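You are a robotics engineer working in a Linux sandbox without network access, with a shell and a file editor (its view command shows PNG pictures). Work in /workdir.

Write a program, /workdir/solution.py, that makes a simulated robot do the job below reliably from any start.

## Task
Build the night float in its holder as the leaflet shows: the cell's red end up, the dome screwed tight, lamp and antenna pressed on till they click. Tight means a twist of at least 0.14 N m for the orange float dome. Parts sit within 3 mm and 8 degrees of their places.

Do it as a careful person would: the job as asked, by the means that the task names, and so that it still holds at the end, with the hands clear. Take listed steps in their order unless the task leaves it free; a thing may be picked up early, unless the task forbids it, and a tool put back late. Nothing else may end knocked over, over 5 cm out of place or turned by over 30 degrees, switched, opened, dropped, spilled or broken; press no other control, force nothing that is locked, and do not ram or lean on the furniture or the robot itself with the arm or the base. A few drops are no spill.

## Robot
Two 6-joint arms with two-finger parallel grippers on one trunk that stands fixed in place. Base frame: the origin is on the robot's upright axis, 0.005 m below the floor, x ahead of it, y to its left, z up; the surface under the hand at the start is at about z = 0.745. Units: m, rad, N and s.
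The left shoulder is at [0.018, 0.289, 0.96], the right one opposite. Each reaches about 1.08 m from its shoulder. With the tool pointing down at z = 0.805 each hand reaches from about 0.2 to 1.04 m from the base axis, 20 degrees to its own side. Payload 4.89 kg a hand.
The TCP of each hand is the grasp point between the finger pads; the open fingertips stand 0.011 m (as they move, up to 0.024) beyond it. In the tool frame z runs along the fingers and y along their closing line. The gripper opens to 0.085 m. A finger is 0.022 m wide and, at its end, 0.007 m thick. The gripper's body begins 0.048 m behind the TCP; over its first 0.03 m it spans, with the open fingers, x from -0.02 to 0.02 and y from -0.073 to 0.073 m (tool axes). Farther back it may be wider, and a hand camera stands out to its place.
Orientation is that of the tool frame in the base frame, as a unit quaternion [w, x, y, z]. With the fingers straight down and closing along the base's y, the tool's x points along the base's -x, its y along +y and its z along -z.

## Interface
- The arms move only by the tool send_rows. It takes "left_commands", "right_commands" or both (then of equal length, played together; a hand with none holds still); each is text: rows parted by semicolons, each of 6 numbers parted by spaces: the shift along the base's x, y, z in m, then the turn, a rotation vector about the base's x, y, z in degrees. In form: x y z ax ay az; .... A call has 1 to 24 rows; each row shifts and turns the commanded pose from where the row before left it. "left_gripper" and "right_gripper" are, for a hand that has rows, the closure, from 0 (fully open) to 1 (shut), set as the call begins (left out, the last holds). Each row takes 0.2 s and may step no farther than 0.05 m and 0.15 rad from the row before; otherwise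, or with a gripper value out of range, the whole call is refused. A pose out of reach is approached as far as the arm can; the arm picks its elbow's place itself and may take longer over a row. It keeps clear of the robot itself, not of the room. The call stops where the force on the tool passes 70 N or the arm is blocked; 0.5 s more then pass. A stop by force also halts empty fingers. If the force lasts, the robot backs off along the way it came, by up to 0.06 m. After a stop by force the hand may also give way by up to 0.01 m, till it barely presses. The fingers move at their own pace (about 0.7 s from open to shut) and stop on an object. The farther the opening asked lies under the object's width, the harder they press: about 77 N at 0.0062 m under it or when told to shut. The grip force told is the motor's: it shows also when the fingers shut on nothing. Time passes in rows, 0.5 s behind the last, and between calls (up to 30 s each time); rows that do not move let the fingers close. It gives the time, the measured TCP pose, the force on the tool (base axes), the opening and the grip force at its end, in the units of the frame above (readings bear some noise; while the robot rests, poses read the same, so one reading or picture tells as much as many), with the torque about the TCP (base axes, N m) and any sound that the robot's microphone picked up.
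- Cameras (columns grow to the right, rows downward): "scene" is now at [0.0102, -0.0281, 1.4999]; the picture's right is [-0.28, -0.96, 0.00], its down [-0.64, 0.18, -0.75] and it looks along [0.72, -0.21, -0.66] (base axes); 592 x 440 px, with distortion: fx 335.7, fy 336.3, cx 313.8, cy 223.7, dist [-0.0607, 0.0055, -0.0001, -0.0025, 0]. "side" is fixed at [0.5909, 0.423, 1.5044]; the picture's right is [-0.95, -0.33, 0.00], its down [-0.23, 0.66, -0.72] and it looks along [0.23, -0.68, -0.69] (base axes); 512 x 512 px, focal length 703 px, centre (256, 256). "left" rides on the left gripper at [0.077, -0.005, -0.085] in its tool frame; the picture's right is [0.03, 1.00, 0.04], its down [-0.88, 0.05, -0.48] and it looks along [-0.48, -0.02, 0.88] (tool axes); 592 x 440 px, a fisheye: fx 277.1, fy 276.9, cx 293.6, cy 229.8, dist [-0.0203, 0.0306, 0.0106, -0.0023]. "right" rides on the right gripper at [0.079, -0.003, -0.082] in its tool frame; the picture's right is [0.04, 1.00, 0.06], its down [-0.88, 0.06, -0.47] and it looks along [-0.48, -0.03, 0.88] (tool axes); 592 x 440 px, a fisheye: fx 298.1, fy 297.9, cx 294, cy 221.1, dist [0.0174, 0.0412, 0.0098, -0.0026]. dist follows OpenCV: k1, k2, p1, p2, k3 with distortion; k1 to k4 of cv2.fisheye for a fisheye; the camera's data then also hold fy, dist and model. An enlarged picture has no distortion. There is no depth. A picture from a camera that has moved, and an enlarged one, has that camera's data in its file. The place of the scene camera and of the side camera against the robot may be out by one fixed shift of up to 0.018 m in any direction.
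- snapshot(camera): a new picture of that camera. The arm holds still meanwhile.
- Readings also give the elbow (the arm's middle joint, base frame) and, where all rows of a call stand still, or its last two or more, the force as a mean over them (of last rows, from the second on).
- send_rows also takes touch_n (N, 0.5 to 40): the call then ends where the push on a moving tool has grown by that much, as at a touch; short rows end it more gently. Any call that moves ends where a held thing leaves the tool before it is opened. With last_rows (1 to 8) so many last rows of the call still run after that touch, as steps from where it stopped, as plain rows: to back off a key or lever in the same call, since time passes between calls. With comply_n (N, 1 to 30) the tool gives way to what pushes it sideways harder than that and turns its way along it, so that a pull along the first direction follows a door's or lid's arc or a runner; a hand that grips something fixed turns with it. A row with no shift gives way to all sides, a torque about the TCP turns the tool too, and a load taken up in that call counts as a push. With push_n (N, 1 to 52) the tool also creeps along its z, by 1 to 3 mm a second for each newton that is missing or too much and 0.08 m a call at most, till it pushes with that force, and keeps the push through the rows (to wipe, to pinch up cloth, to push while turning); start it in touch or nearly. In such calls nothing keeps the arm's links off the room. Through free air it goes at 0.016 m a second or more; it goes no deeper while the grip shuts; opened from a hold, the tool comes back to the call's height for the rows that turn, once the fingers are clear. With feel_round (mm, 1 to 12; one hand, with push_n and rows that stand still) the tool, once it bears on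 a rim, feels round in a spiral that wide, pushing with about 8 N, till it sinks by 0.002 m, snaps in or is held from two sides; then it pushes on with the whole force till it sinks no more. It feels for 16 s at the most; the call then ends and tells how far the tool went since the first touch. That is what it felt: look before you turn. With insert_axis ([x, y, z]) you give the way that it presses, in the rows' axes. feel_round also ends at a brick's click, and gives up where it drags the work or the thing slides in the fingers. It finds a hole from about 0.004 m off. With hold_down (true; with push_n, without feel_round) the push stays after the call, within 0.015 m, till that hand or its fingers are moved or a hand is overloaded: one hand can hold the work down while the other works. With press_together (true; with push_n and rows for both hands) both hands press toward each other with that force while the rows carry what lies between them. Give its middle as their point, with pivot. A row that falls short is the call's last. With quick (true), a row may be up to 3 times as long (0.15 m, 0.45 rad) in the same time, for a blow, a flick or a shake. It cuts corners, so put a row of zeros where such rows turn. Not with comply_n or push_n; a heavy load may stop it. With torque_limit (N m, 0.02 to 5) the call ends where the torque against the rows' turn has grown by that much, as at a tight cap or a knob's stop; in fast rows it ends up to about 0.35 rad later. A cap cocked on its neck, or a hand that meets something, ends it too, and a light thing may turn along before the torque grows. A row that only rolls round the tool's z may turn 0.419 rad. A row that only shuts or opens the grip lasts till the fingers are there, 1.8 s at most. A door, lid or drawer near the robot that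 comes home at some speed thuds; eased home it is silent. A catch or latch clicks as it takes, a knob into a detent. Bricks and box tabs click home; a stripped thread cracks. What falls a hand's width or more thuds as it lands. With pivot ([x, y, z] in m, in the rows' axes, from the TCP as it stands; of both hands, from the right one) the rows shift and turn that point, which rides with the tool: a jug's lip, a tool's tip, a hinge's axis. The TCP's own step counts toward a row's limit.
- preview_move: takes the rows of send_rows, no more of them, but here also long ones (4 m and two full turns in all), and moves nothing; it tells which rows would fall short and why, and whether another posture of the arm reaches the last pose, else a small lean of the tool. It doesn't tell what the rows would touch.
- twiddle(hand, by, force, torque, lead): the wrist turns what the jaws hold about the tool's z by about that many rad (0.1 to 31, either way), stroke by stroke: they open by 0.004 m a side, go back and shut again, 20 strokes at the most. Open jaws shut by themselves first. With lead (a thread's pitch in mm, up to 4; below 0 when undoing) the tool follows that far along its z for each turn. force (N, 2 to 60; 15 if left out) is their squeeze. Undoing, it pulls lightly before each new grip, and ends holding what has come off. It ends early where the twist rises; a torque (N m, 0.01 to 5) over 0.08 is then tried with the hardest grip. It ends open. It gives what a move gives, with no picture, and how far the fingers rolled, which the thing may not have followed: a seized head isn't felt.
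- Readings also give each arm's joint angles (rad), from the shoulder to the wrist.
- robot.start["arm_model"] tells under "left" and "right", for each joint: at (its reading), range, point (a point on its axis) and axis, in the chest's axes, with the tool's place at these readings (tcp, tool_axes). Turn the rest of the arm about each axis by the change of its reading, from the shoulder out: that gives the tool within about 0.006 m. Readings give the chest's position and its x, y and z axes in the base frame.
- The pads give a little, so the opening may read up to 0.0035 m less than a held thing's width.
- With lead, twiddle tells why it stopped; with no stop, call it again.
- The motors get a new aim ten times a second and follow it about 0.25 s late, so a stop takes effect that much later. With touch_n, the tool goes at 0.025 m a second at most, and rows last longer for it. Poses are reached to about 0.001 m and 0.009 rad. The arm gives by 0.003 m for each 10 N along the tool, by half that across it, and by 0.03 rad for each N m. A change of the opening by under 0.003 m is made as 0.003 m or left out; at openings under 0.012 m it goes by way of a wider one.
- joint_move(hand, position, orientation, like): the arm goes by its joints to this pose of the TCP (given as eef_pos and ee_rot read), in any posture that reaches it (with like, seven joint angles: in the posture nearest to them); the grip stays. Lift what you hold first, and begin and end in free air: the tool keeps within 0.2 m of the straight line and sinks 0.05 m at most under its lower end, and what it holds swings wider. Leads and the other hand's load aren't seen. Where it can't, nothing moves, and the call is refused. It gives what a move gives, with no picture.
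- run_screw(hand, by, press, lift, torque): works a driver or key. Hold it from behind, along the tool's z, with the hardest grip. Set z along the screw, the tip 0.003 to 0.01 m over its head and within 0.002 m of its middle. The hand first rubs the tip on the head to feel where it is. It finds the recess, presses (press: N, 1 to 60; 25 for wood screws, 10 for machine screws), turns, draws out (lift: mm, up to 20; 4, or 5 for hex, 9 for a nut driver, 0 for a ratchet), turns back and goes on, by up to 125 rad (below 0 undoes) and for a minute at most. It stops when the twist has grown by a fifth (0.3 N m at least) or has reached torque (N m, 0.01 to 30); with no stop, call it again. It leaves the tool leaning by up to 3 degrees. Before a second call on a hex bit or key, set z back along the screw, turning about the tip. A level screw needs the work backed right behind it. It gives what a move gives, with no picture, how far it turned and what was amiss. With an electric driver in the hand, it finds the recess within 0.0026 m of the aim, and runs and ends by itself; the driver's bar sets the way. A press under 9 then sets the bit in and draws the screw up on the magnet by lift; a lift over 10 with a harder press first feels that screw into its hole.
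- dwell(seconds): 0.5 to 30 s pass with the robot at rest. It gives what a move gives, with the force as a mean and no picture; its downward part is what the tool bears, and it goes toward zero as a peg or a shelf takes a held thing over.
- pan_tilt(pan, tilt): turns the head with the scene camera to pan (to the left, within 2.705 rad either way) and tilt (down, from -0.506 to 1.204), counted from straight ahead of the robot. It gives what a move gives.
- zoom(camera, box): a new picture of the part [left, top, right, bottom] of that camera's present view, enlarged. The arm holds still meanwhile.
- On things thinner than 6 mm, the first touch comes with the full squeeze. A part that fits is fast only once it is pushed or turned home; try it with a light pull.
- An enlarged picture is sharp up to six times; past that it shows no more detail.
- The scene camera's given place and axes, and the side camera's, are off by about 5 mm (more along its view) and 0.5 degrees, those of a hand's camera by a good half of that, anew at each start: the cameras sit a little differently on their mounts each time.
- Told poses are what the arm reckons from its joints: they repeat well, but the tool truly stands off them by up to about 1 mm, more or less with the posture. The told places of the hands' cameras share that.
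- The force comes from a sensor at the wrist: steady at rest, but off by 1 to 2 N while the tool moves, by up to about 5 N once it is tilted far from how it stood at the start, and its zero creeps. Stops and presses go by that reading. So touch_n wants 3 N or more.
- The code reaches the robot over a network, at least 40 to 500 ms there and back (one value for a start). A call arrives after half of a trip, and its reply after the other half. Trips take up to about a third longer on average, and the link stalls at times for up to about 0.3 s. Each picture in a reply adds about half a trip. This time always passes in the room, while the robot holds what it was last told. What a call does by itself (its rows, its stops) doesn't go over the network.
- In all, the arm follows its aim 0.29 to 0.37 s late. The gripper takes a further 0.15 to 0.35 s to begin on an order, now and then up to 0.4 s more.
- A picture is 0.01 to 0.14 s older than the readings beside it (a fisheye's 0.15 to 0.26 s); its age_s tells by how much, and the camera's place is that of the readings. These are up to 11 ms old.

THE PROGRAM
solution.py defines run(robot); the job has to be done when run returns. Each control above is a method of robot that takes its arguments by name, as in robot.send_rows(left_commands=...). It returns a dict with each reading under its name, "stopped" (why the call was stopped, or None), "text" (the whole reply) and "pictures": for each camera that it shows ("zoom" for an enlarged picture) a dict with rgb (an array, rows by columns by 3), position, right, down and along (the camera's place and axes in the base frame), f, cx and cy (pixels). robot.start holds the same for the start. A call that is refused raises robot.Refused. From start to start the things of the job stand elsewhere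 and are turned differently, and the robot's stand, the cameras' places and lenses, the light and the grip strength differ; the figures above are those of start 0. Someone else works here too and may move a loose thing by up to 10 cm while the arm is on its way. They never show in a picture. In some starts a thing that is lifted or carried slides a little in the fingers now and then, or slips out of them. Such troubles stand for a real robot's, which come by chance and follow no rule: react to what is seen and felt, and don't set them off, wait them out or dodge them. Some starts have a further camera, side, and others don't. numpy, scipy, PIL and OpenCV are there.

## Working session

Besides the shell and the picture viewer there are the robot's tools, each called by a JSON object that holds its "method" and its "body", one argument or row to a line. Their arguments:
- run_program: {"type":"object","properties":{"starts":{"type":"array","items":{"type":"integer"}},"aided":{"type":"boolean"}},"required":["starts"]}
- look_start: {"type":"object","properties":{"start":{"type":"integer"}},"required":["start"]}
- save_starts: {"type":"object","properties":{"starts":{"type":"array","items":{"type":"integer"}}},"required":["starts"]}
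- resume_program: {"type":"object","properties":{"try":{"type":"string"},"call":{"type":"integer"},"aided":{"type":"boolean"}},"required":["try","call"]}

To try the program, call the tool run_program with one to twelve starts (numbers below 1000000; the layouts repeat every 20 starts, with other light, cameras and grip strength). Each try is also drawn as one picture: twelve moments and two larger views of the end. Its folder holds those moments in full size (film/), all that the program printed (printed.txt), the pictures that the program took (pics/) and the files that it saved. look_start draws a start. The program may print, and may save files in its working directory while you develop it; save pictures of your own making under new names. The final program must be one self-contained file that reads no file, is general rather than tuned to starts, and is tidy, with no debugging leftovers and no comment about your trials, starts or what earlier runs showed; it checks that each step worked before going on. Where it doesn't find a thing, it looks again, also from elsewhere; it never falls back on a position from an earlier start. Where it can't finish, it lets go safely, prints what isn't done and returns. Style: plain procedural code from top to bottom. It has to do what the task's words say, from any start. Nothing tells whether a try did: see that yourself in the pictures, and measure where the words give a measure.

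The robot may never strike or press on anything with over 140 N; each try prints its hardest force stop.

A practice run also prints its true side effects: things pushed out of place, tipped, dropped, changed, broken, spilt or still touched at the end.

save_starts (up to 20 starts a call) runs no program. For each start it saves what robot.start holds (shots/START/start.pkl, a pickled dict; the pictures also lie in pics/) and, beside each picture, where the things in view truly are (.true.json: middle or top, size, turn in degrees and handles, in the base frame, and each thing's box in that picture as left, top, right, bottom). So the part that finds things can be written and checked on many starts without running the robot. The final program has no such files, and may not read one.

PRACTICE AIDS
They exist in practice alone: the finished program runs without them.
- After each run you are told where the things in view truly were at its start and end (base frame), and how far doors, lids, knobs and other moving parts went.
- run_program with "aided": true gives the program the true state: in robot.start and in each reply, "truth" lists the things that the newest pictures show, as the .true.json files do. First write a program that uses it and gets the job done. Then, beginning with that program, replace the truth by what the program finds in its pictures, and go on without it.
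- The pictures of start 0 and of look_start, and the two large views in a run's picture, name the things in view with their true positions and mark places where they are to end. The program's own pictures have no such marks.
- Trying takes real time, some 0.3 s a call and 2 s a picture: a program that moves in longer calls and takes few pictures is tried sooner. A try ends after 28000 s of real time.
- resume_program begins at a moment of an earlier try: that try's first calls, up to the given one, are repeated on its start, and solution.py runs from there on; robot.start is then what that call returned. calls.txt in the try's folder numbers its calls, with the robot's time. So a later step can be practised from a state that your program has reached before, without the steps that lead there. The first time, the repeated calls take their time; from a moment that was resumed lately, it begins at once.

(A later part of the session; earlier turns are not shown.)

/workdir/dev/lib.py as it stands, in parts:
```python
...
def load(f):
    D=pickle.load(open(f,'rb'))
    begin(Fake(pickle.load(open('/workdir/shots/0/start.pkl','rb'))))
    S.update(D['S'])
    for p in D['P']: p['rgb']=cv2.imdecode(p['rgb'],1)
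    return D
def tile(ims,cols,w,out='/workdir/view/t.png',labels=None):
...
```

View /workdir/view/t.png

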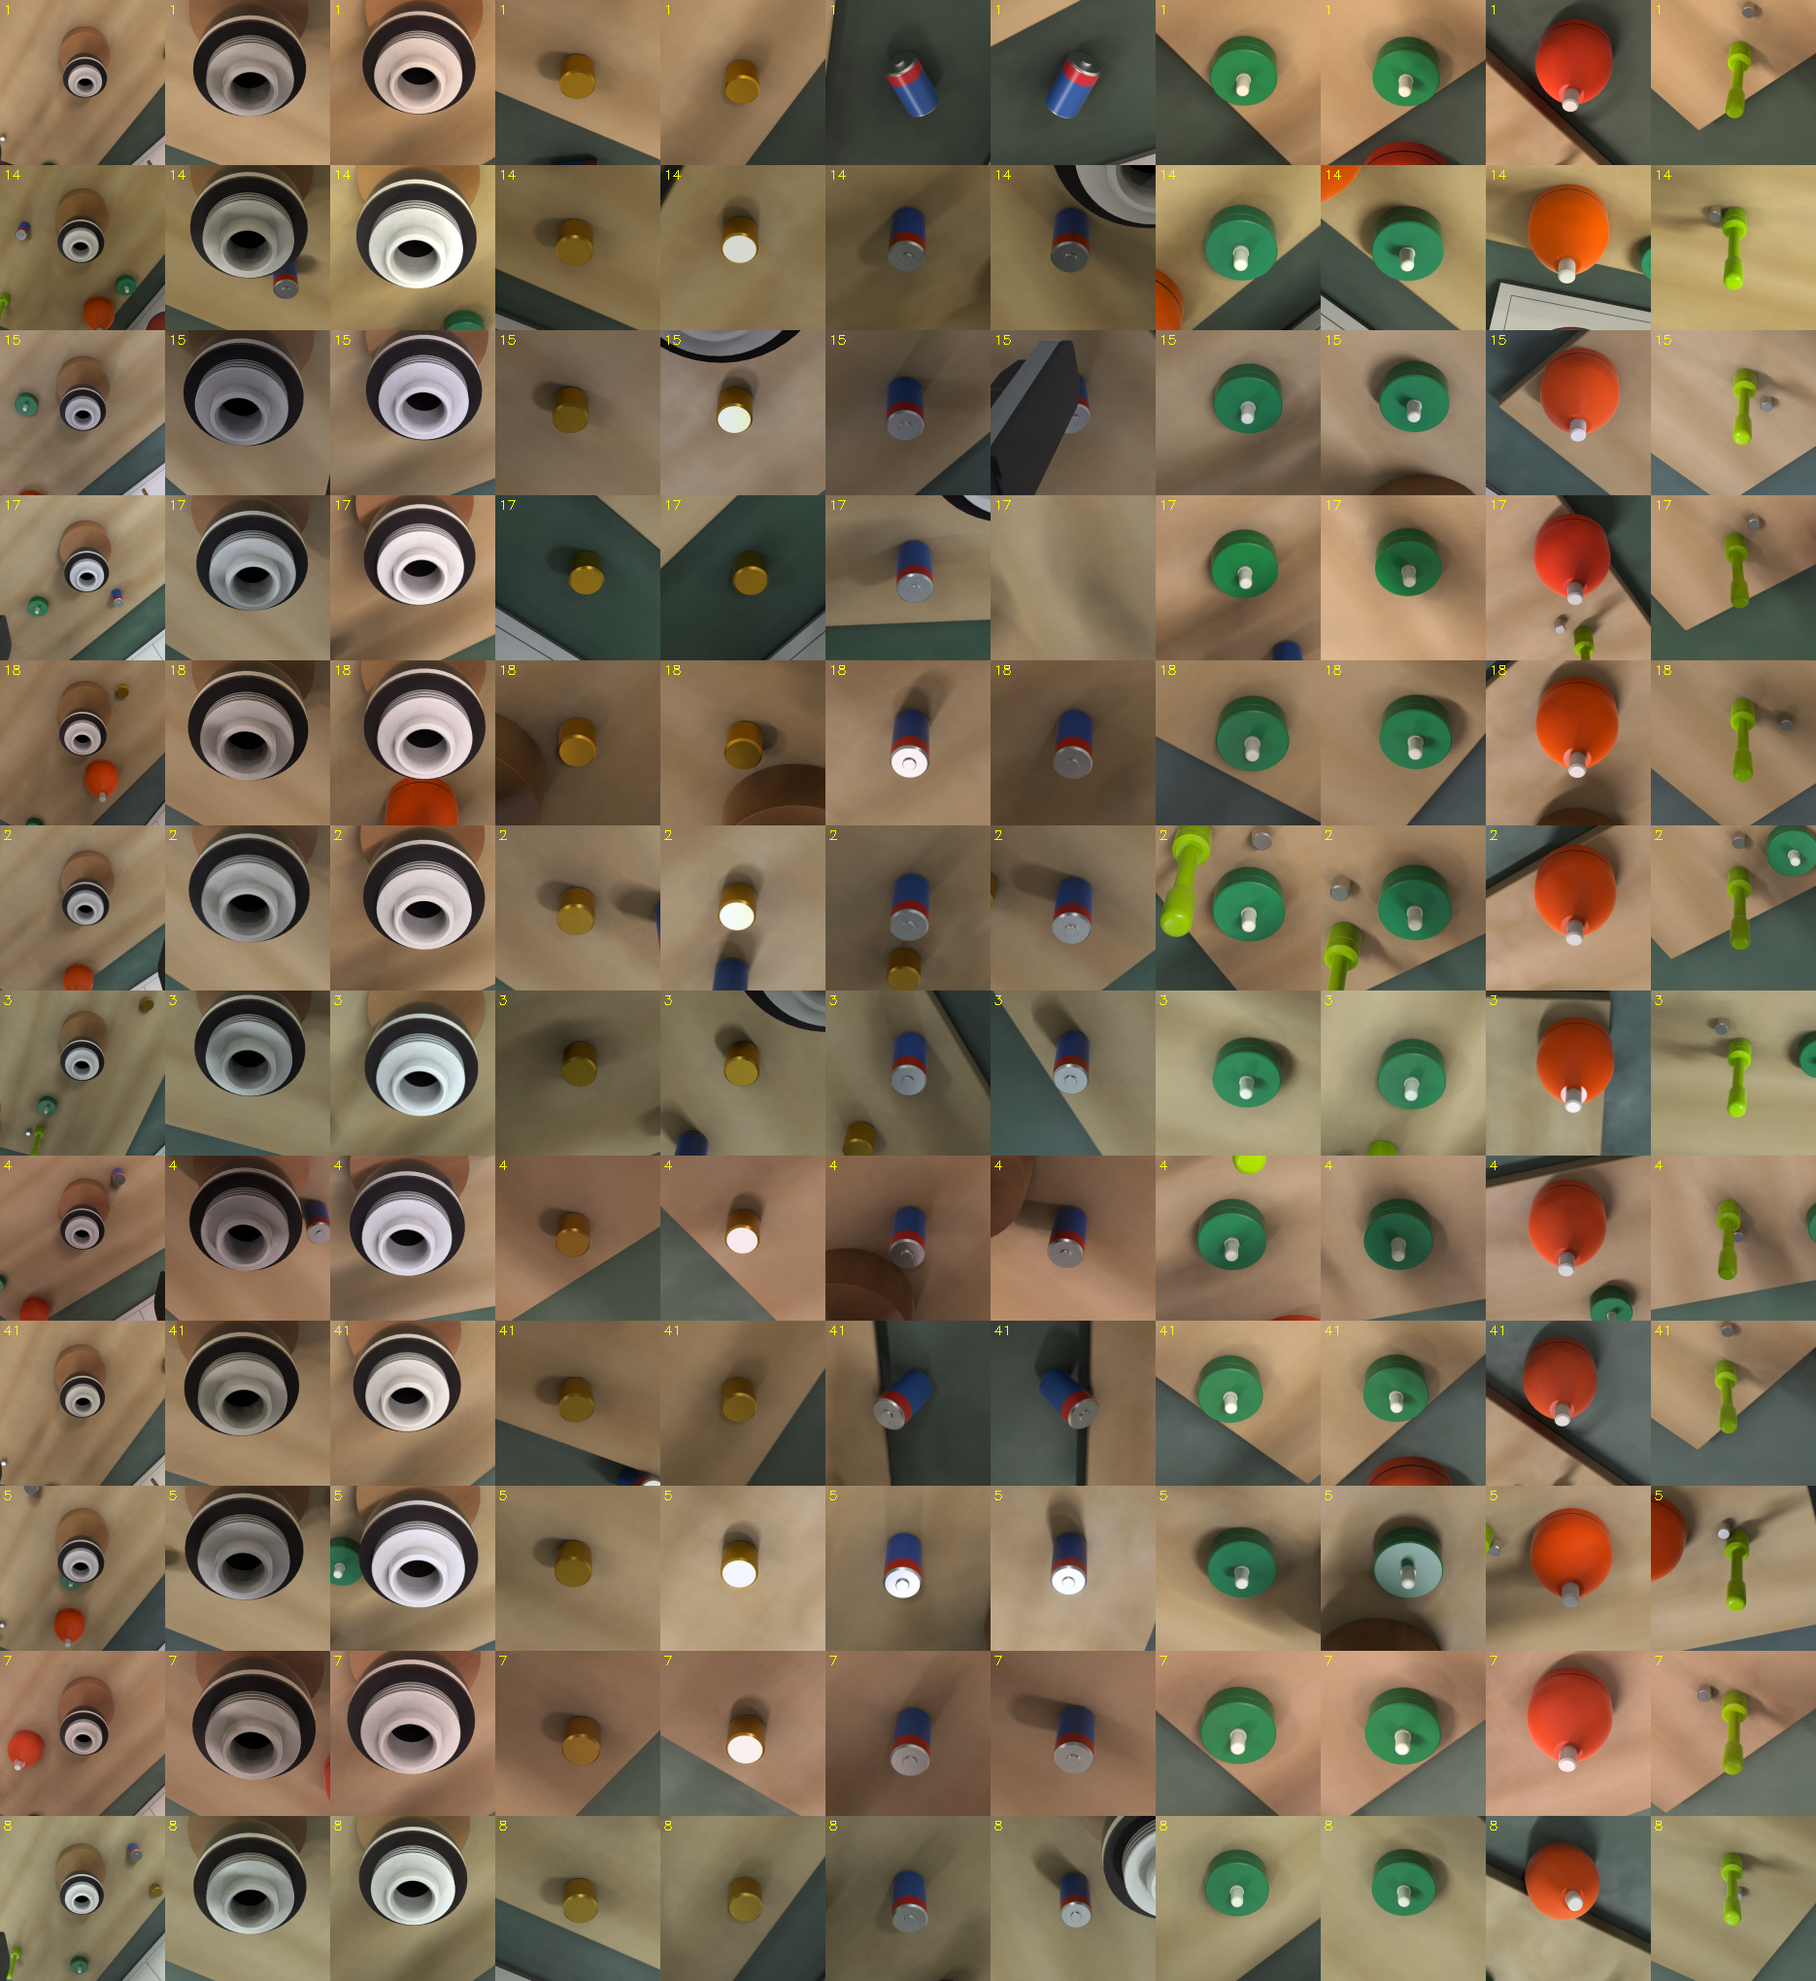

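```bash
cd /workdir && ls && ls src dev runs && cat src/10_head.py src/20_robot.py
```

```text
dev
pics
runs
shots
solution.py
src
start0
view
dev:
base0.py
collect.py
e1.py
e2.py
e3.py
e4.py
e5.py
e6.py
e7.py
e8.py
grid.py
lib.py
mont.py
tile.py

runs:
002_start0
004_start0
005_start0
006_start0
007_start0
008_start0
009_start0
010_start0
011_start0
012_start0
012_start1
013_start1
013_start14
013_start15
013_start17
013_start18
013_start2
013_start3
013_start4
013_start41
013_start5
013_start7
013_start8

src:
10_head.py
20_robot.py
30_camera.py
90_begin.py
"""Builds the night float in its holder: ballast, cell, lamp, dome, antenna.

Every part is a solid of revolution. It is found by its colour, and its place and axis are fitted to its outline in
pictures from the hands' cameras, which are first calibrated on the hull. Lengths are in m unless marked mm.
"""
import re

import cv2
import numpy as np
from scipy.spatial.transform import Rotation

HANDS = ("left", "right")
UP = np.array([0.0, 0.0, 1.0])
DOWN = np.diag([-1.0, 1.0, -1.0])
OPEN = 0.085

# Cross-sections at scale 1, in mm: radius, height and the finish of the face that leads to the next corner.
PROFILES = {
    "ballast": [(0, 0, "brass end"), (6.1, 0, "brass"), (7, 0.9, "brass"), (7, 11.1, "brass"), (6.1, 12, "brass end"),
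                (0, 12, "")],
    "cell": [(0, 0, "steel"), (6.1, 0, "steel"), (7, 0.9, "blue"), (7, 18.3, "red"), (7, 23.6, "steel"),
             (6.2, 24.4, "steel"), (2.5, 24.4, "steel"), (2.5, 25.3, "steel"), (0, 25.3, "")],
    "lamp": [(0, 6.2, "green"), (10.2, 6.2, "green"), (10.2, 0, "green"), (13.5, 0, "green"), (13.5, 9.8, "green"),
             (13, 10.3, "green end"), (2.5, 10.3, "clear"), (2.5, 18, "clear"), (1.5, 19.2, "clear"), (0, 19.2, "")],
    "dome": [(0, 19, "orange"), (16.5, 19, "orange"), (16.5, 0, "orange"), (22, 0, "orange"), (22, 11, "orange"),
             (20.6, 19, "orange"), (18.3, 24.5, "orange"), (14.8, 30, "orange"), (6.6, 40.2, "orange"),
             (4, 40.2, "clear"), (4, 48.4, "clear"), (3.2, 49.2, "clear"), (0, 49.2, "")],
    "antenna": [(0, 9, "lime"), (4.2, 9, "lime"), (4.2, 0, "lime"), (6.6, 0, "lime"), (6.6, 14, "lime"),
                (3, 16.5, "lime"), (3, 38, "lime"), (4.2, 40.5, "lime"), (4.2, 53, "lime"), (2.4, 55.1, "lime"),
                (0, 55.1, "")],
    "hull": [(0, 26, "black"), (4, 26, "black"), (17, 48, "black"), (22, 66, "black"), (22, 69, "white"),
             (22, 72, "black"), (22, 76, "black end"), (16, 76, "thread"), (16, 82.6, "white"), (15.5, 83.2, "white"),
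             (10, 83.2, "white"), (10, 88.8, "white"), (9.4, 89.4, "white"), (8.6, 89.4, "bore"), (7.6, 88, "bore"),
             (7.6, 76, "black"), (7.6, 50, "black"), (0, 50, "")],
}
# What each thing takes up, as stacked cylinders in mm: radius, foot, top.
BULK = {
    "ballast": [(7, 0, 12)],
    "cell": [(7, 0, 25)],
    "lamp": [(13.5, 0, 10.3), (2.5, 10, 19.2)],
    "dome": [(22, 0, 22), (19, 22, 30), (14, 30, 38), (5, 38, 49.2)],
    "antenna": [(6.6, 0, 16), (4.2, 16, 55)],
    "hull": [(12, 23, 40), (19, 40, 54), (22, 54, 76), (16, 76, 83.2), (10, 83, 89.4)],
    "holder": [(30, 0, 23)],
    "peg": [(3.5, 0, 8)],
}
BOARD = np.array([0.240, 0.460, 0.014])

# What the program knows: the last readings, the cameras and their corrections, and where things are.
S = {}


def unit(v):
    return v / np.maximum(np.linalg.norm(v, axis=-1, keepdims=True), 1e-12)


def dot(a, b):
    return np.sum(a * b, axis=-1)


def turn(vector):
    return Rotation.from_rotvec(vector).as_matrix()


def level(angle):
    """The level direction at this bearing."""
    return np.stack([np.cos(angle), np.sin(angle), np.zeros_like(angle)], -1)


def degrees_between(a, b):
    return np.degrees(np.arccos(np.clip(dot(unit(a), unit(b)), -1, 1)))


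def frame(axis):
    """A rotation whose z is this axis."""
    x = unit(np.cross([0.0, 1.0, 0.0] if abs(axis[1]) < 0.9 else [1.0, 0.0, 0.0], axis))
    return np.stack([x, np.cross(axis, x), axis], 1)


def mm(length):
    """A length of the drawing at this kit's scale, in m."""
    return 0.001 * S["scale"] * length


def height(name):
    return mm(BULK[name][-1][2])


def radius(name):
    return mm(max(c[0] for c in BULK[name]))


def middle(name, place):
    """A place is a pair: the middle of the thing's foot, and its axis."""
    return place[0] + place[1] * height(name) / 2


# ---------------------------------------------------------------- the robot

def call(control, **arguments):
    reply = getattr(S["robot"], control)(**arguments)
    if "left_eef_pos" in reply:
        S["now"] = reply
    for line in re.findall(r"heard: (.*)", reply["text"]):
        S["heard"] += re.findall(r"[a-z]+", line)
    return reply


def pose(hand):
    w, x, y, z = S["now"][hand + "_ee_rot"]
    return np.array(S["now"][hand + "_eef_pos"], float), Rotation.from_quat([x, y, z, w]).as_matrix()


def opening(hand):
    return S["now"][hand + "_gripper_width"]


def force(hand):
    return np.array(S["now"].get(hand + "_mean force", S["now"][hand + "_wrist_force"]), float)


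def other(hand):
    return HANDS[hand == "left"]


def fingertip(width):
    """How far the fingertips stand beyond the TCP at this opening."""
    return np.sqrt(0.057 ** 2 - (width / 2 - 0.0055) ** 2) - 0.0326


def send(hand, rows, width=None, **options):
    """Plays rows of a shift and a turn in rad. Returns why they stopped, or None."""
    if width is not None:
        options[hand + "_gripper"] = float(np.clip(1 - width / OPEN, 0, 1))
    for first in range(0, len(rows), 24):
        text = "; ".join(" ".join("%.5f" % v for v in np.r_[row[:3], np.degrees(row[3:])])
                         for row in rows[first:first + 24])
        stopped = call("send_rows", **{hand + "_commands": text}, **options)["stopped"]
        if stopped:
            return stopped
    return None


def set_jaws(hand, width):
    send(hand, np.zeros((3, 6)), width)


def shift(hand, by, spin=np.zeros(3), step=0.02, rest=1, **options):
    """Moves straight by this shift and rotation vector, then stands for so many rows."""
    count = int(np.ceil(max(np.linalg.norm(by) / step, np.linalg.norm(spin) / 0.12, 1)))
    return send(hand, [np.r_[by, spin] / count] * count + [np.zeros(6)] * rest, **options)


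def glide(hand, p, R, **options):
    """Moves straight to a pose nearby."""
    p0, R0 = pose(hand)
    return shift(hand, p - p0, Rotation.from_matrix(R @ R0.T).as_rotvec(), **options)


def read_arm(start, hand):
    model = start["arm_model"][hand]
    point = np.array(model["point"]) @ np.array(start["chest axes"]) + start["chest position"]
    across = np.array(model["axis"][1]) @ np.array(start["chest axes"])
    flat = point - np.outer((point - point[0]) @ across, across)
    return {"base": point[0], "side": (point[6] - point[0]) @ across,
            "upper": np.linalg.norm(flat[3] - flat[1]), "fore": np.linalg.norm(flat[4] - flat[3]),
            "wrist": abs((point[6] - point[5]) @ np.array(model["axis"][5])),
            "tool": abs((np.array(model["tcp"]) - model["point"][5]) @ np.array(model["axis"][6]))}


def wrist_of(hand, p, z):
    """The wrist's centre, the arm's joint axis, and the link that leads to the wrist, for tool directions z."""
    arm = S["arms"][hand]
    wrist = p - arm["tool"] * z
    out = wrist - arm["base"]
    swing = np.arcsin(np.clip(arm["side"] / np.hypot(out[..., 0], out[..., 1]), -1, 1))
    across = level(np.arctan2(out[..., 1], out[..., 0]) - swing + np.pi / 2)
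    return wrist, across, unit(np.cross(z, across))


def roll_of(hand, p, R):
    link = wrist_of(hand, p, R[..., 2])[2]
    return np.arctan2(dot(np.cross(R[..., 0], link), R[..., 2]), -dot(link, R[..., 0]))


def slack(hand, p, R):
    """How much farther the arm could stretch at these poses; below zero where it cannot take them."""
    arm = S["arms"][hand]
    wrist, across, link = wrist_of(hand, p, R[..., 2])
    stretch = np.linalg.norm(wrist - arm["wrist"] * link - arm["side"] * across - arm["base"], axis=-1)
    sound = (np.abs(dot(R[..., 2], across)) < 0.965) & (np.abs(roll_of(hand, p, R)) < 2.8) & (stretch > 0.28)
    return np.where(sound, arm["upper"] + arm["fore"] - 0.006 - stretch, -1.0)


def hand_balls(hand, width):
    """Balls (x, y, z, radius) in the tool frame that cover the gripper; all but the pads have some room to spare."""
    tip, half = fingertip(width), width / 2
    balls = [(x, half + 0.0037, tip - z, 0.0037) for x in (-0.0075, 0, 0.0075) for z in (0.0037, 0.011, 0.02, 0.03)]
    balls += [(0, half + 0.008, tip - z, 0.008) for z in (0.014, 0.022, 0.03)]
    balls += [(x, half + y, tip - z, 0.011) for x in (-0.006, 0.006) for y, z in ((0.013, 0.041), (0.023, 0.051))]
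    balls += [(0, half / 2 + 0.04, tip - 0.07, 0.016), (0, 0.055 + half / 6, -0.066 - half / 2, 0.016)]
    balls += [(x, half / 2 + 0.017, tip - 0.072, 0.012) for x in (-0.011, 0.011)]
    balls += [(x, -y, z, r) for x, y, z, r in balls]
    balls += [(0, y, -0.09, 0.03) for y in (-0.022, 0.022)] + [(0, 0, z, 0.045) for z in (-0.115, -0.15, -0.19)]
    balls += [(-0.042, 0, z, 0.02) for z in (-0.094, -0.118)] + [(0.055, 0, -0.115, 0.016)]
    at, axes = S["mounts"][hand]
    return np.array(balls + [(*(at - 0.013 * axes[:, 2]), 0.022)])


def body_balls(hand, p, R, width, load=None):
    """Centres and radii of balls over the gripper, its load, the wrist and the forearm, for rows of poses."""
    arm, balls = S["arms"][hand], hand_balls(hand, width)
    if load:
        name, (foot, axis) = load
        ring = level(np.arange(8) * np.pi / 4) @ frame(axis).T
        balls = np.vstack([balls] + [np.c_[foot + mm(z) * axis + mm(r) * ring, np.zeros(8)]
                                     for r, *ends in BULK[name] for z in ends])
    wrist, across, link = wrist_of(hand, p, R[:, :, 2])
    knuckle = wrist - arm["wrist"] * link
    fore = knuckle - arm["side"] * across
    span = fore - arm["base"]
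    rise = np.sqrt(np.maximum(arm["fore"] * arm["upper"] - dot(span, span) / 4, 0))
    elbow = fore - span / 2 + rise[:, None] * unit(np.cross(span, across))
    links = [wrist, knuckle, (knuckle + fore) / 2] + [fore + t * (elbow - fore) for t in (0, 0.25, 0.5, 0.75, 1)]
    centres = np.concatenate([p[:, None] + np.einsum("nij,kj->nki", R, balls[:, :3]), np.stack(links, 1)], 1)
    return centres, np.r_[balls[:, 3], [0.066] * len(links)]


def box_gap(points, box):
    centre, axes, half = box
    q = np.abs((points - centre) @ axes) - half
    return np.linalg.norm(np.maximum(q, 0), axis=-1) + np.minimum(q.max(-1), 0)


def thing_gap(points, name, place):
    offset = points - place[0]
    z = offset @ place[1]
    r = np.sqrt(np.maximum(dot(offset, offset) - z * z, 0))
    gaps = []
    for wide, foot, top in BULK[name]:
        a, b = r - mm(wide), np.maximum(mm(foot) - z, z - mm(top))
        gaps.append(np.hypot(np.maximum(a, 0), np.maximum(b, 0)) + np.minimum(np.maximum(a, b), 0))
    return np.min(gaps, 0)


def ground_gap(points):
    return np.minimum(points[..., 2] - S["table"], box_gap(points, S["board"]))


def things_gap(points, skip=()):
    gaps = [thing_gap(points, name, place) for name, place in S["things"].items() if name not in skip]
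    return np.min(gaps + [box_gap(points, S["leaflet"])], 0)


def room(hand, p, R, width, skip=(), load=None):
    """For rows of poses, the least gap to the ground and the least gap to the things and to the other hand."""
    centres, radii = body_balls(hand, p, R, width, load)
    gap = (things_gap(centres, skip) - radii).min(1)
    p2, R2 = pose(other(hand))
    centres2, radii2 = body_balls(other(hand), p2[None], R2[None], opening(other(hand)))
    for i in np.flatnonzero(np.linalg.norm(p - p2, axis=1) < 0.2):
        apart = np.linalg.norm(centres[i, :, None] - centres2[0], axis=-1) - radii[:, None] - radii2
        gap[i] = min(gap[i], apart.min())
    return (ground_gap(centres) - radii).min(1), gap


def sweep(hand, stations):
    """Close-set poses through the stations, with the wrist rolling the way that its joint allows."""
    ps, Rs = [stations[0][0][None]], [stations[0][1][None]]
    for (p0, R0), (p1, R1) in zip(stations, stations[1:]):
        roll0, roll1 = roll_of(hand, p0, R0), roll_of(hand, p1, R1)
        count = max(np.linalg.norm(p1 - p0) / 0.008, abs(roll1 - roll0) / 0.03, degrees_between(R0[:, 2], R1[:, 2]), 1)
        t = np.linspace(0, 1, int(count) + 2)[1:, None]
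        p, z, roll = p0 + t * (p1 - p0), unit(R0[:, 2] + t * (R1[:, 2] - R0[:, 2])), roll0 + t * (roll1 - roll0)
        link = wrist_of(hand, p, z)[2]
        x = -np.cos(roll) * link - np.sin(roll) * np.cross(z, link)
        ps.append(p)
        Rs.append(np.stack([x, np.cross(z, x), z], -1))
    return np.concatenate(ps), np.concatenate(Rs)


def rows_along(ps, Rs):
    rows, last = [], 0
    for i in range(1, len(ps)):
        row = np.r_[ps[i] - ps[last], Rotation.from_matrix(Rs[i] @ Rs[last].T).as_rotvec()]
        corner = i == len(ps) - 1 or np.linalg.norm(unit(ps[i + 1] - ps[i]) - unit(ps[i] - ps[i - 1])) > 0.1
        if corner or np.linalg.norm(row[:3]) > 0.033 or np.linalg.norm(row[3:]) > 0.11:
            count = int(np.linalg.norm(row[3:]) / 0.148) + 1
            rows += [row / count] * count + [np.zeros(6)] * int(corner)
            last = i
    return rows


def travel(hand, p, R, width=None):
    """Goes to a pose by the lowest way that keeps clear of all that is known. Returns whether it got there."""
    p0, R0 = pose(hand)
    ways = [[(p0, R0), (p, R)]]
    for z in min(p0[2], p[2]) + np.arange(0.02, 0.34, 0.03):
        for inward in (0, 0.06):
            over = [np.r_[q[:2], max(z, q[2])] + inward * unit((S["arms"][hand]["base"] - q) * [1, 1, 0])
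                    for q in (p0, p)]
            ways.append([(p0, R0), (over[0], R0), (over[1], R), (p, R)])
    best, best_gap = None, -0.012
    for way in ways:
        ps, Rs = sweep(hand, way)
        free = slack(hand, ps, Rs)
        if free.min() < min(0, free[0]) - 0.003:
            continue
        gap = np.minimum(*room(hand, ps, Rs, max(opening(hand), width or 0), load=S["held"].get(hand)))
        wanted = np.minimum(gap[0] + 0.15 * np.linalg.norm(ps - p0, axis=1), gap[-1] + 0.15 * np.linalg.norm(ps - p, axis=1))
        spare = (gap - np.minimum(wanted - 0.002, 0.018)).min()
        if spare > best_gap and gap.min() > min(gap[0], gap[-1], 0.004) - 0.002:
            best, best_gap = (ps, Rs), spare
        if best_gap >= 0:
            break
    if best is None:
        return False
    stopped = send(hand, rows_along(*best), width)
    return not stopped and np.linalg.norm(pose(hand)[0] - p) < 0.006


def park(hand):
    """Takes a hand out of the way of the other hand and of the scene camera."""
    base = S["arms"][hand]["base"]
    p = np.array([base[0] + 0.42, base[1] * 1.25, S["table"] + 0.3])
    return np.linalg.norm(pose(hand)[0] - p) < 0.02 or travel(hand, p, DOWN)
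```

```bash
cd /workdir && cat src/30_camera.py src/90_begin.py dev/lib.py dev/collect.py dev/tile.py; nproc; free -g
```

```text
# ---------------------------------------------------------------- cameras

def picture(camera, data):
    axes = np.stack([data["right"], data["down"], data["along"]], 1)
    return {"camera": camera, "at": np.array(data["position"], float), "axes": Rotation.from_matrix(axes).as_matrix(),
            "focal": np.array([data["f"], data.get("fy", data["f"])]), "centre": np.array([data["cx"], data["cy"]]),
            "dist": data.get("dist"), "model": data.get("model"), "rgb": np.asarray(data["rgb"])}


def eye(pic, fix=None):
    """The camera's place and axes with its correction, a shift and a turn in its own axes."""
    fix = S["fixes"][pic["camera"]] if fix is None else fix
    return pic["at"] + pic["axes"] @ fix[:3], pic["axes"] @ turn(fix[3:])


def project(pic, points, fix=None):
    at, axes = eye(pic, fix)
    q, k = (points - at) @ axes, pic["dist"]
    if pic["model"] == "fisheye":
        t = np.arctan2(np.linalg.norm(q[..., :2], axis=-1, keepdims=True), q[..., 2:])
        flat = unit(q[..., :2]) * t * (1 + k[0] * t ** 2 + k[1] * t ** 4 + k[2] * t ** 6 + k[3] * t ** 8)
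    else:
        flat = q[..., :2] / np.maximum(q[..., 2:], 1e-4)
        if k is not None:
            r2 = dot(flat, flat)[..., None]
            flat = flat * (1 + k[0] * r2 + k[1] * r2 ** 2 + 2 * dot(flat, k[3:1:-1])[..., None]) + r2 * k[3:1:-1]
    return pic["centre"] + pic["focal"] * flat


def rays(pic, pixels):
    """The camera's place and the directions through these pixels of an enlarged picture."""
    at, axes = eye(pic)
    flat = (np.asarray(pixels, float) - pic["centre"]) / pic["focal"]
    return at, unit(np.concatenate([flat, np.ones_like(flat[..., :1])], -1) @ axes.T)


def on_level(pic, pixels, z):
    at, way = rays(pic, pixels)
    return at + way * (z - at[2]) / np.minimum(way[..., 2:], -1e-3)


def sample(image, pixels):
    pixels = (pixels - 0.5).astype(np.float32)
    return cv2.remap(image, pixels[..., 0], pixels[..., 1], cv2.INTER_LINEAR)


def in_view(pic, pixels, border=2):
    return np.all((pixels > border) & (pixels < np.array(pic["rgb"].shape[1::-1]) - border), -1)


def zoom(camera, point, reach):
    """An enlarged picture of what lies within reach of a point."""
    lens = dict(S["lenses"][camera])
    if camera in HANDS:
        (p, R), (at, axes) = pose(camera), S["mounts"][camera]
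        lens.update(at=p + R @ at, axes=R @ axes)
    size = np.array(lens["rgb"].shape[1::-1])
    half = np.clip(lens["focal"][0] * reach / np.linalg.norm(point - lens["at"]), 42, size[1] / 2 - 1)
    centre = np.clip(project(lens, point), half, size - half)
    box = [int(v) for v in np.r_[centre - half, centre + half]]
    return picture(camera, call("zoom", camera=camera, box=box)["pictures"]["zoom"])


def view_poses(hand, target, distance, slope, skip=()):
    """Poses from which the hand's camera sees a point: bearing, cost and pose, the best one at each bearing."""
    bearing, farther, lean = [g.ravel() for g in np.meshgrid(np.radians(np.arange(0, 360, 15)), (0, 0.04, 0.09, 0.16),
                                                             np.radians((0, 12, 25)), indexing="ij")]
    sight = np.cos(np.radians(slope)) * level(bearing) + np.sin(np.radians(slope)) * UP
    outward = unit((target - S["arms"][hand]["base"]) * [1, 1, 0])
    R = turn(lean[:, None] * np.cross(outward, UP)) @ turn((bearing - np.pi)[:, None] * UP) @ DOWN
    p = target + (distance + farther)[:, None] * sight - R @ S["mounts"][hand][0]
    line = target + sight[:, None] * np.arange(0.008, 0.2, 0.008)[:, None]
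    free = np.minimum(things_gap(line, skip), ground_gap(line)).min(1)
    cost = 6 * farther + 0.6 * lean + 100 * np.clip(0.01 - free, 0, 0.02)
    cost[(slack(hand, p, R) < 0.004) | (np.minimum(*room(hand, p, R, OPEN)) < 0.015)] = np.inf
    best = cost.reshape(24, -1).argmin(1) + np.arange(24) * (len(cost) // 24)
    return [(bearing[i], cost[i], p[i], R[i]) for i in best if np.isfinite(cost[i])]


def look(hand, target, reach, taken, distance=0.2, slope=54, skip=()):
    """Takes a picture of a point from a side that the pictures taken so far do not show. None if there is no way."""
    sides = [unit((eye(pic)[0] - target) * [1, 1, 0]) for pic in taken]
    roll = roll_of(hand, *pose(hand))

    def cost(view):
        apart = min([degrees_between(level(view[0]), side) for side in sides] + [85])
        return view[1] - apart / 45 + 0.12 * abs(roll_of(hand, *view[2:]) - roll)

    for view in sorted(view_poses(hand, target, distance, slope, skip), key=cost)[:4]:
        if travel(hand, view[2], view[3], OPEN):
            return zoom(hand, target, reach)
    return None


def begin(robot):
    start = robot.start
    S.clear()
    S.update(robot=robot, now=start, heard=[], held={}, things={}, fitted=[], scale=1.0, table=0.745)
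    S["arms"] = {hand: read_arm(start, hand) for hand in HANDS}
    S["lenses"] = {camera: picture(camera, data) for camera, data in start["pictures"].items()}
    S["fixes"] = {camera: np.zeros(6) for camera in S["lenses"]}
    S["gains"] = {camera: np.ones(3) for camera in S["lenses"]}
    S["mounts"] = {}
    for hand in HANDS:
        (p, R), lens = pose(hand), S["lenses"][hand]
        S["mounts"][hand] = (lens["at"] - p) @ R, R.T @ lens["axes"]


import pickle,glob,time,sys,os
import numpy as np
np.set_printoptions(precision=4,suppress=True,linewidth=170)
for f in sorted(glob.glob('/workdir/src/*.py')): exec(compile(open(f).read(),f,'exec'))
class Fake:
    def __init__(s,start): s.start=start; s.r={k:v for k,v in start.items()}; s.n=0
    def send_rows(s,**a):
        s.r=dict(s.r)
        for h in HANDS:
            if h+'_gripper' in a: s.r[h+'_gripper_width']=0.085*(1-a[h+'_gripper'])
            if h+'_commands' in a:
                w,x,y,z=s.r[h+'_ee_rot']; R=Rotation.from_quat([x,y,z,w]); p=np.array(s.r[h+'_eef_pos'])
                for row in a[h+'_commands'].split(';'):
                    v=np.array(row.split(),float); assert np.linalg.norm(v[:3])<=0.05 and np.linalg.norm(v[3:])<=8.59,v
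                    p=p+v[:3]; R=Rotation.from_rotvec(np.radians(v[3:]))*R; s.n+=1
                q=R.as_quat(); s.r[h+'_eef_pos']=list(p); s.r[h+'_ee_rot']=[q[3],*q[:3]]
        return s.r
def load(f):
    D=pickle.load(open(f,'rb'))
    begin(Fake(pickle.load(open('/workdir/shots/0/start.pkl','rb'))))
    S.update(D['S'])
    for p in D['P']: p['rgb']=cv2.imdecode(p['rgb'],1)
    return D
def tile(ims,cols,w,out='/workdir/view/t.png',labels=None):
    o=[]
    for i,im in enumerate(ims):
        im=np.ascontiguousarray(im[:,:,::-1]); im=cv2.resize(im,(w,int(w*im.shape[0]/im.shape[1])),interpolation=cv2.INTER_AREA)
        if labels: cv2.putText(im,str(labels[i]),(3,14),0,0.45,(0,255,255),1)
        o.append(im)
    h=max(i.shape[0] for i in o); o=[np.vstack([i,np.zeros((h-i.shape[0],w,3),np.uint8)]) for i in o]
    while len(o)%cols: o.append(np.zeros_like(o[0]))
    cv2.imwrite(out,np.vstack([np.hstack(o[i:i+cols]) for i in range(0,len(o),cols)]))
import pickle
def run(robot):
    begin(robot)
    T={}
    def tru(r):
        for t in r.get('truth',[]): T[{'insert':'lamp'}.get(t['name'].split()[-1],t['name'].split()[-1]) if 'starter' not in t['name'] else 'x']=t
    oc=globals()['call']
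    def c2(control,**a):
        r=oc(control,**a); tru(r); return r
    globals()['call']=c2
    tru(robot.start); P=[]
    def keep(pic,tag):
        if pic is None: print('none',tag); return
        q=dict(pic); q['tag']=tag; q['rgb']=cv2.imencode('.png',pic['rgb'])[1]; q['pose']=pose(pic['camera']) if pic['camera'] in HANDS else None; P.append(q); return pic
    S['board']=(np.array([0.75,0,0.7]),np.eye(3),np.array([0.3,0.5,0.16])); S['leaflet']=(np.array([1.2,0,0.8]),np.eye(3),np.array([0.38,0.6,0.2]))
    for h in HANDS: park(h)
    r=call('pan_tilt',pan=-0.07,tilt=0.78); S['lenses']['scene']=keep(picture('scene',call('snapshot',camera='scene')['pictures']['scene']),'raw')
    keep(zoom('scene',np.array([0.76,-0.05,0.75]),0.55),'wide')
    c=np.array(T['hull']['centre'] if 'hull' in T else T['board']['centre'] if 'board' in T else (np.array(T['ballast']['centre'])+T['antenna']['centre'])/2); c[2]=0.76
    for dy in (-0.16,0.16): keep(zoom('scene',c+[0.02,dy,0],0.2),'tile')
    if 'hull' not in T or 'leaflet' not in T:
        travel('right',np.array([c[0]-0.03,c[1],0.92]),DOWN); call('snapshot',camera='right'); call('snapshot',camera='scene'); park('right')

    hz=T['hull']['foot_top_z']; S['scale']=(hz[1]-hz[0])/0.0894; c=np.r_[T['hull']['centre'][:2],hz[0]]
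    S['table']=hz[0]-mm(14); S['board']=(c-mm(7)*UP,turn(UP*np.radians(T['hull']['yaw']+90)),BOARD/2*S['scale'])
    if 'leaflet' in T:
        L=T['leaflet']; Rl=turn(UP*np.radians(L['yaw']+90)); foot=np.r_[L['centre'][:2],S['table']]-Rl[:,0]*L['size'][1]/2
    else: Rl=S['board'][1]; foot=np.r_[c[:2],S['table']]+Rl[:,0]*0.14
    Rl=Rl@turn([0,np.radians(18),0]); S['leaflet']=(foot+Rl@[0.08,0,0.15],Rl,np.array([0.08,0.25,0.15]))
    S['things']={'hull':(c,UP),'holder':(c,UP)}
    for n in PROFILES:
        if n!='hull': S['things'][n]=(np.r_[T[n]['centre'][:2],T[n]['foot_top_z'][0]],UP)
    top=c+mm(83)*UP
    for h in HANDS:
        keep(look(h,top,0.07,[],distance=0.24,slope=60,skip=('hull',)),'hullfar')
        taken=[]
        for d,sl in ((0.15,56),(0.15,56),(0.15,56),(0.22,45),(0.16,72),(0.22,72)):
            p=keep(look(h,top,0.028,taken[-2:],distance=d,slope=sl,skip=('hull',)),'hull')
            if p: taken.append(p)
        keep(look(h,c+[0.03,0.13 if h=='left' else -0.13,0],0.22,[],distance=0.36,slope=70),'over')
        for n in (('ballast','cell') if h=='left' else ('lamp','dome','antenna')):
            taken=[]
            for k in range(3):
                p=keep(look(h,np.array(T[n]['centre']),0.04 if n in('dome','antenna') else 0.03,taken,skip=(n,)),n)
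                if p: taken.append(p)
        park(h)
    pickle.dump({'P':P,'T':T,'S':{k:v for k,v in S.items() if k not in('robot','now','lenses')}},open('data.pkl','wb'))
    print(S['now']['clock'])
import sys,cv2,numpy as np,os
out,cols,w=sys.argv[1],int(sys.argv[2]),int(sys.argv[3])
ims=[]
for f in sys.argv[4:]:
    im=cv2.imread(f); im=cv2.resize(im,(w,int(w*im.shape[0]/im.shape[1])),interpolation=cv2.INTER_AREA if w<im.shape[1] else cv2.INTER_CUBIC)
    p=f.split('/')
    cv2.putText(im,(p[-3] if len(p)>2 else '')[-14:]+' '+os.path.basename(f)[:-4],(3,14),0,0.45,(0,255,255),1); ims.append(im)
h=max(i.shape[0] for i in ims)
ims=[np.vstack([i,np.zeros((h-i.shape[0],w,3),np.uint8)]) for i in ims]
while len(ims)%cols: ims.append(np.zeros_like(ims[0]))
cv2.imwrite(out,np.vstack([np.hstack(ims[i:i+cols]) for i in range(0,len(ims),cols)]))
2
               total        used        free      shared  buff/cache   available
Mem:               3           0           3           0           0           3
Swap:              0           0           0
```

```bash
cd /workdir && rm -f view/t.png && cat > dev/v1.py <<'E'
exec(open('/workdir/dev/lib.py').read())
ims=[];lab=[]
for n in (1,2,3,4,5,7,8,14,15,17,18,41):
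    D=load(f'runs/013_start{n}/data.pkl')
    for p in D['P']:
        if p['tag']=='wide': ims.append(p['rgb']); lab.append(n)
print(ims[0].shape)
tile(ims,4,450,labels=lab)
print(D['T'])
E
python3 dev/v1.py
```

```text
(444, 592, 3)
{'ballast': {'name': 'brass ballast', 'centre': [0.811, -0.103, 0.756], 'size': [0.013, 0.013, 0.011], 'yaw': -54.0, 'tilt': 0, 'foot_top_z': [0.75, 0.762]}, 'cell': {'name': 'blue cell', 'centre': [0.845, -0.055, 0.75], 'size': [0.013, 0.013, 0.024], 'yaw': 56.0, 'tilt': 32, 'foot_top_z': [0.735, 0.765]}, 'lamp': {'name': 'green lamp insert', 'centre': [0.77, -0.353, 0.759], 'size': [0.025, 0.025, 0.018], 'yaw': 27.0, 'tilt': 0, 'foot_top_z': [0.75, 0.768]}, 'dome': {'name': 'orange float dome', 'centre': [0.721, -0.405, 0.76], 'size': [0.041, 0.041, 0.046], 'yaw': 159.0, 'tilt': 0, 'foot_top_z': [0.737, 0.783]}, 'antenna': {'name': 'lime antenna', 'centre': [0.666, -0.34, 0.776], 'size': [0.012, 0.012, 0.052], 'yaw': 30.0, 'tilt': 0, 'foot_top_z': [0.75, 0.802]}, 'hull': {'name': 'black float hull', 'centre': [0.722, -0.154, 0.792], 'size': [0.041, 0.041, 0.084], 'yaw': -91.0, 'tilt': 0, 'foot_top_z': [0.75, 0.834]}, 'spool': {'name': 'line spool', 'centre': [0.504, -0.844, 0.746], 'size': [0.05, 0.05, 0.018], 'yaw': -57.0, 'tilt': 0, 'foot_top_z': [0.737, 0.755]}, 'board': {'name': 'night float kit board', 'centre': [0.722, -0.154, 0.755], 'size': [0.434, 0.226, 0.035], 'yaw': -91.0, 'tilt': 0, 'foot_top_z': [0.737, 0.772]}, 'leaflet': {'name': 'night float leaflet', 'centre': [0.992, -0.229, 0.87], 'size': [0.42, 0.192, 0.265], 'yaw': -98.0, 'tilt': 0, 'foot_top_z': [0.737, 1.002]}, 'carton': {'name': 'orange carton', 'centre': [0.622, -0.858, 0.747], 'size': [0.092, 0.026, 0.02], 'yaw': -45.0, 'tilt': 0, 'foot_top_z': [0.737, 0.757]}}
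```

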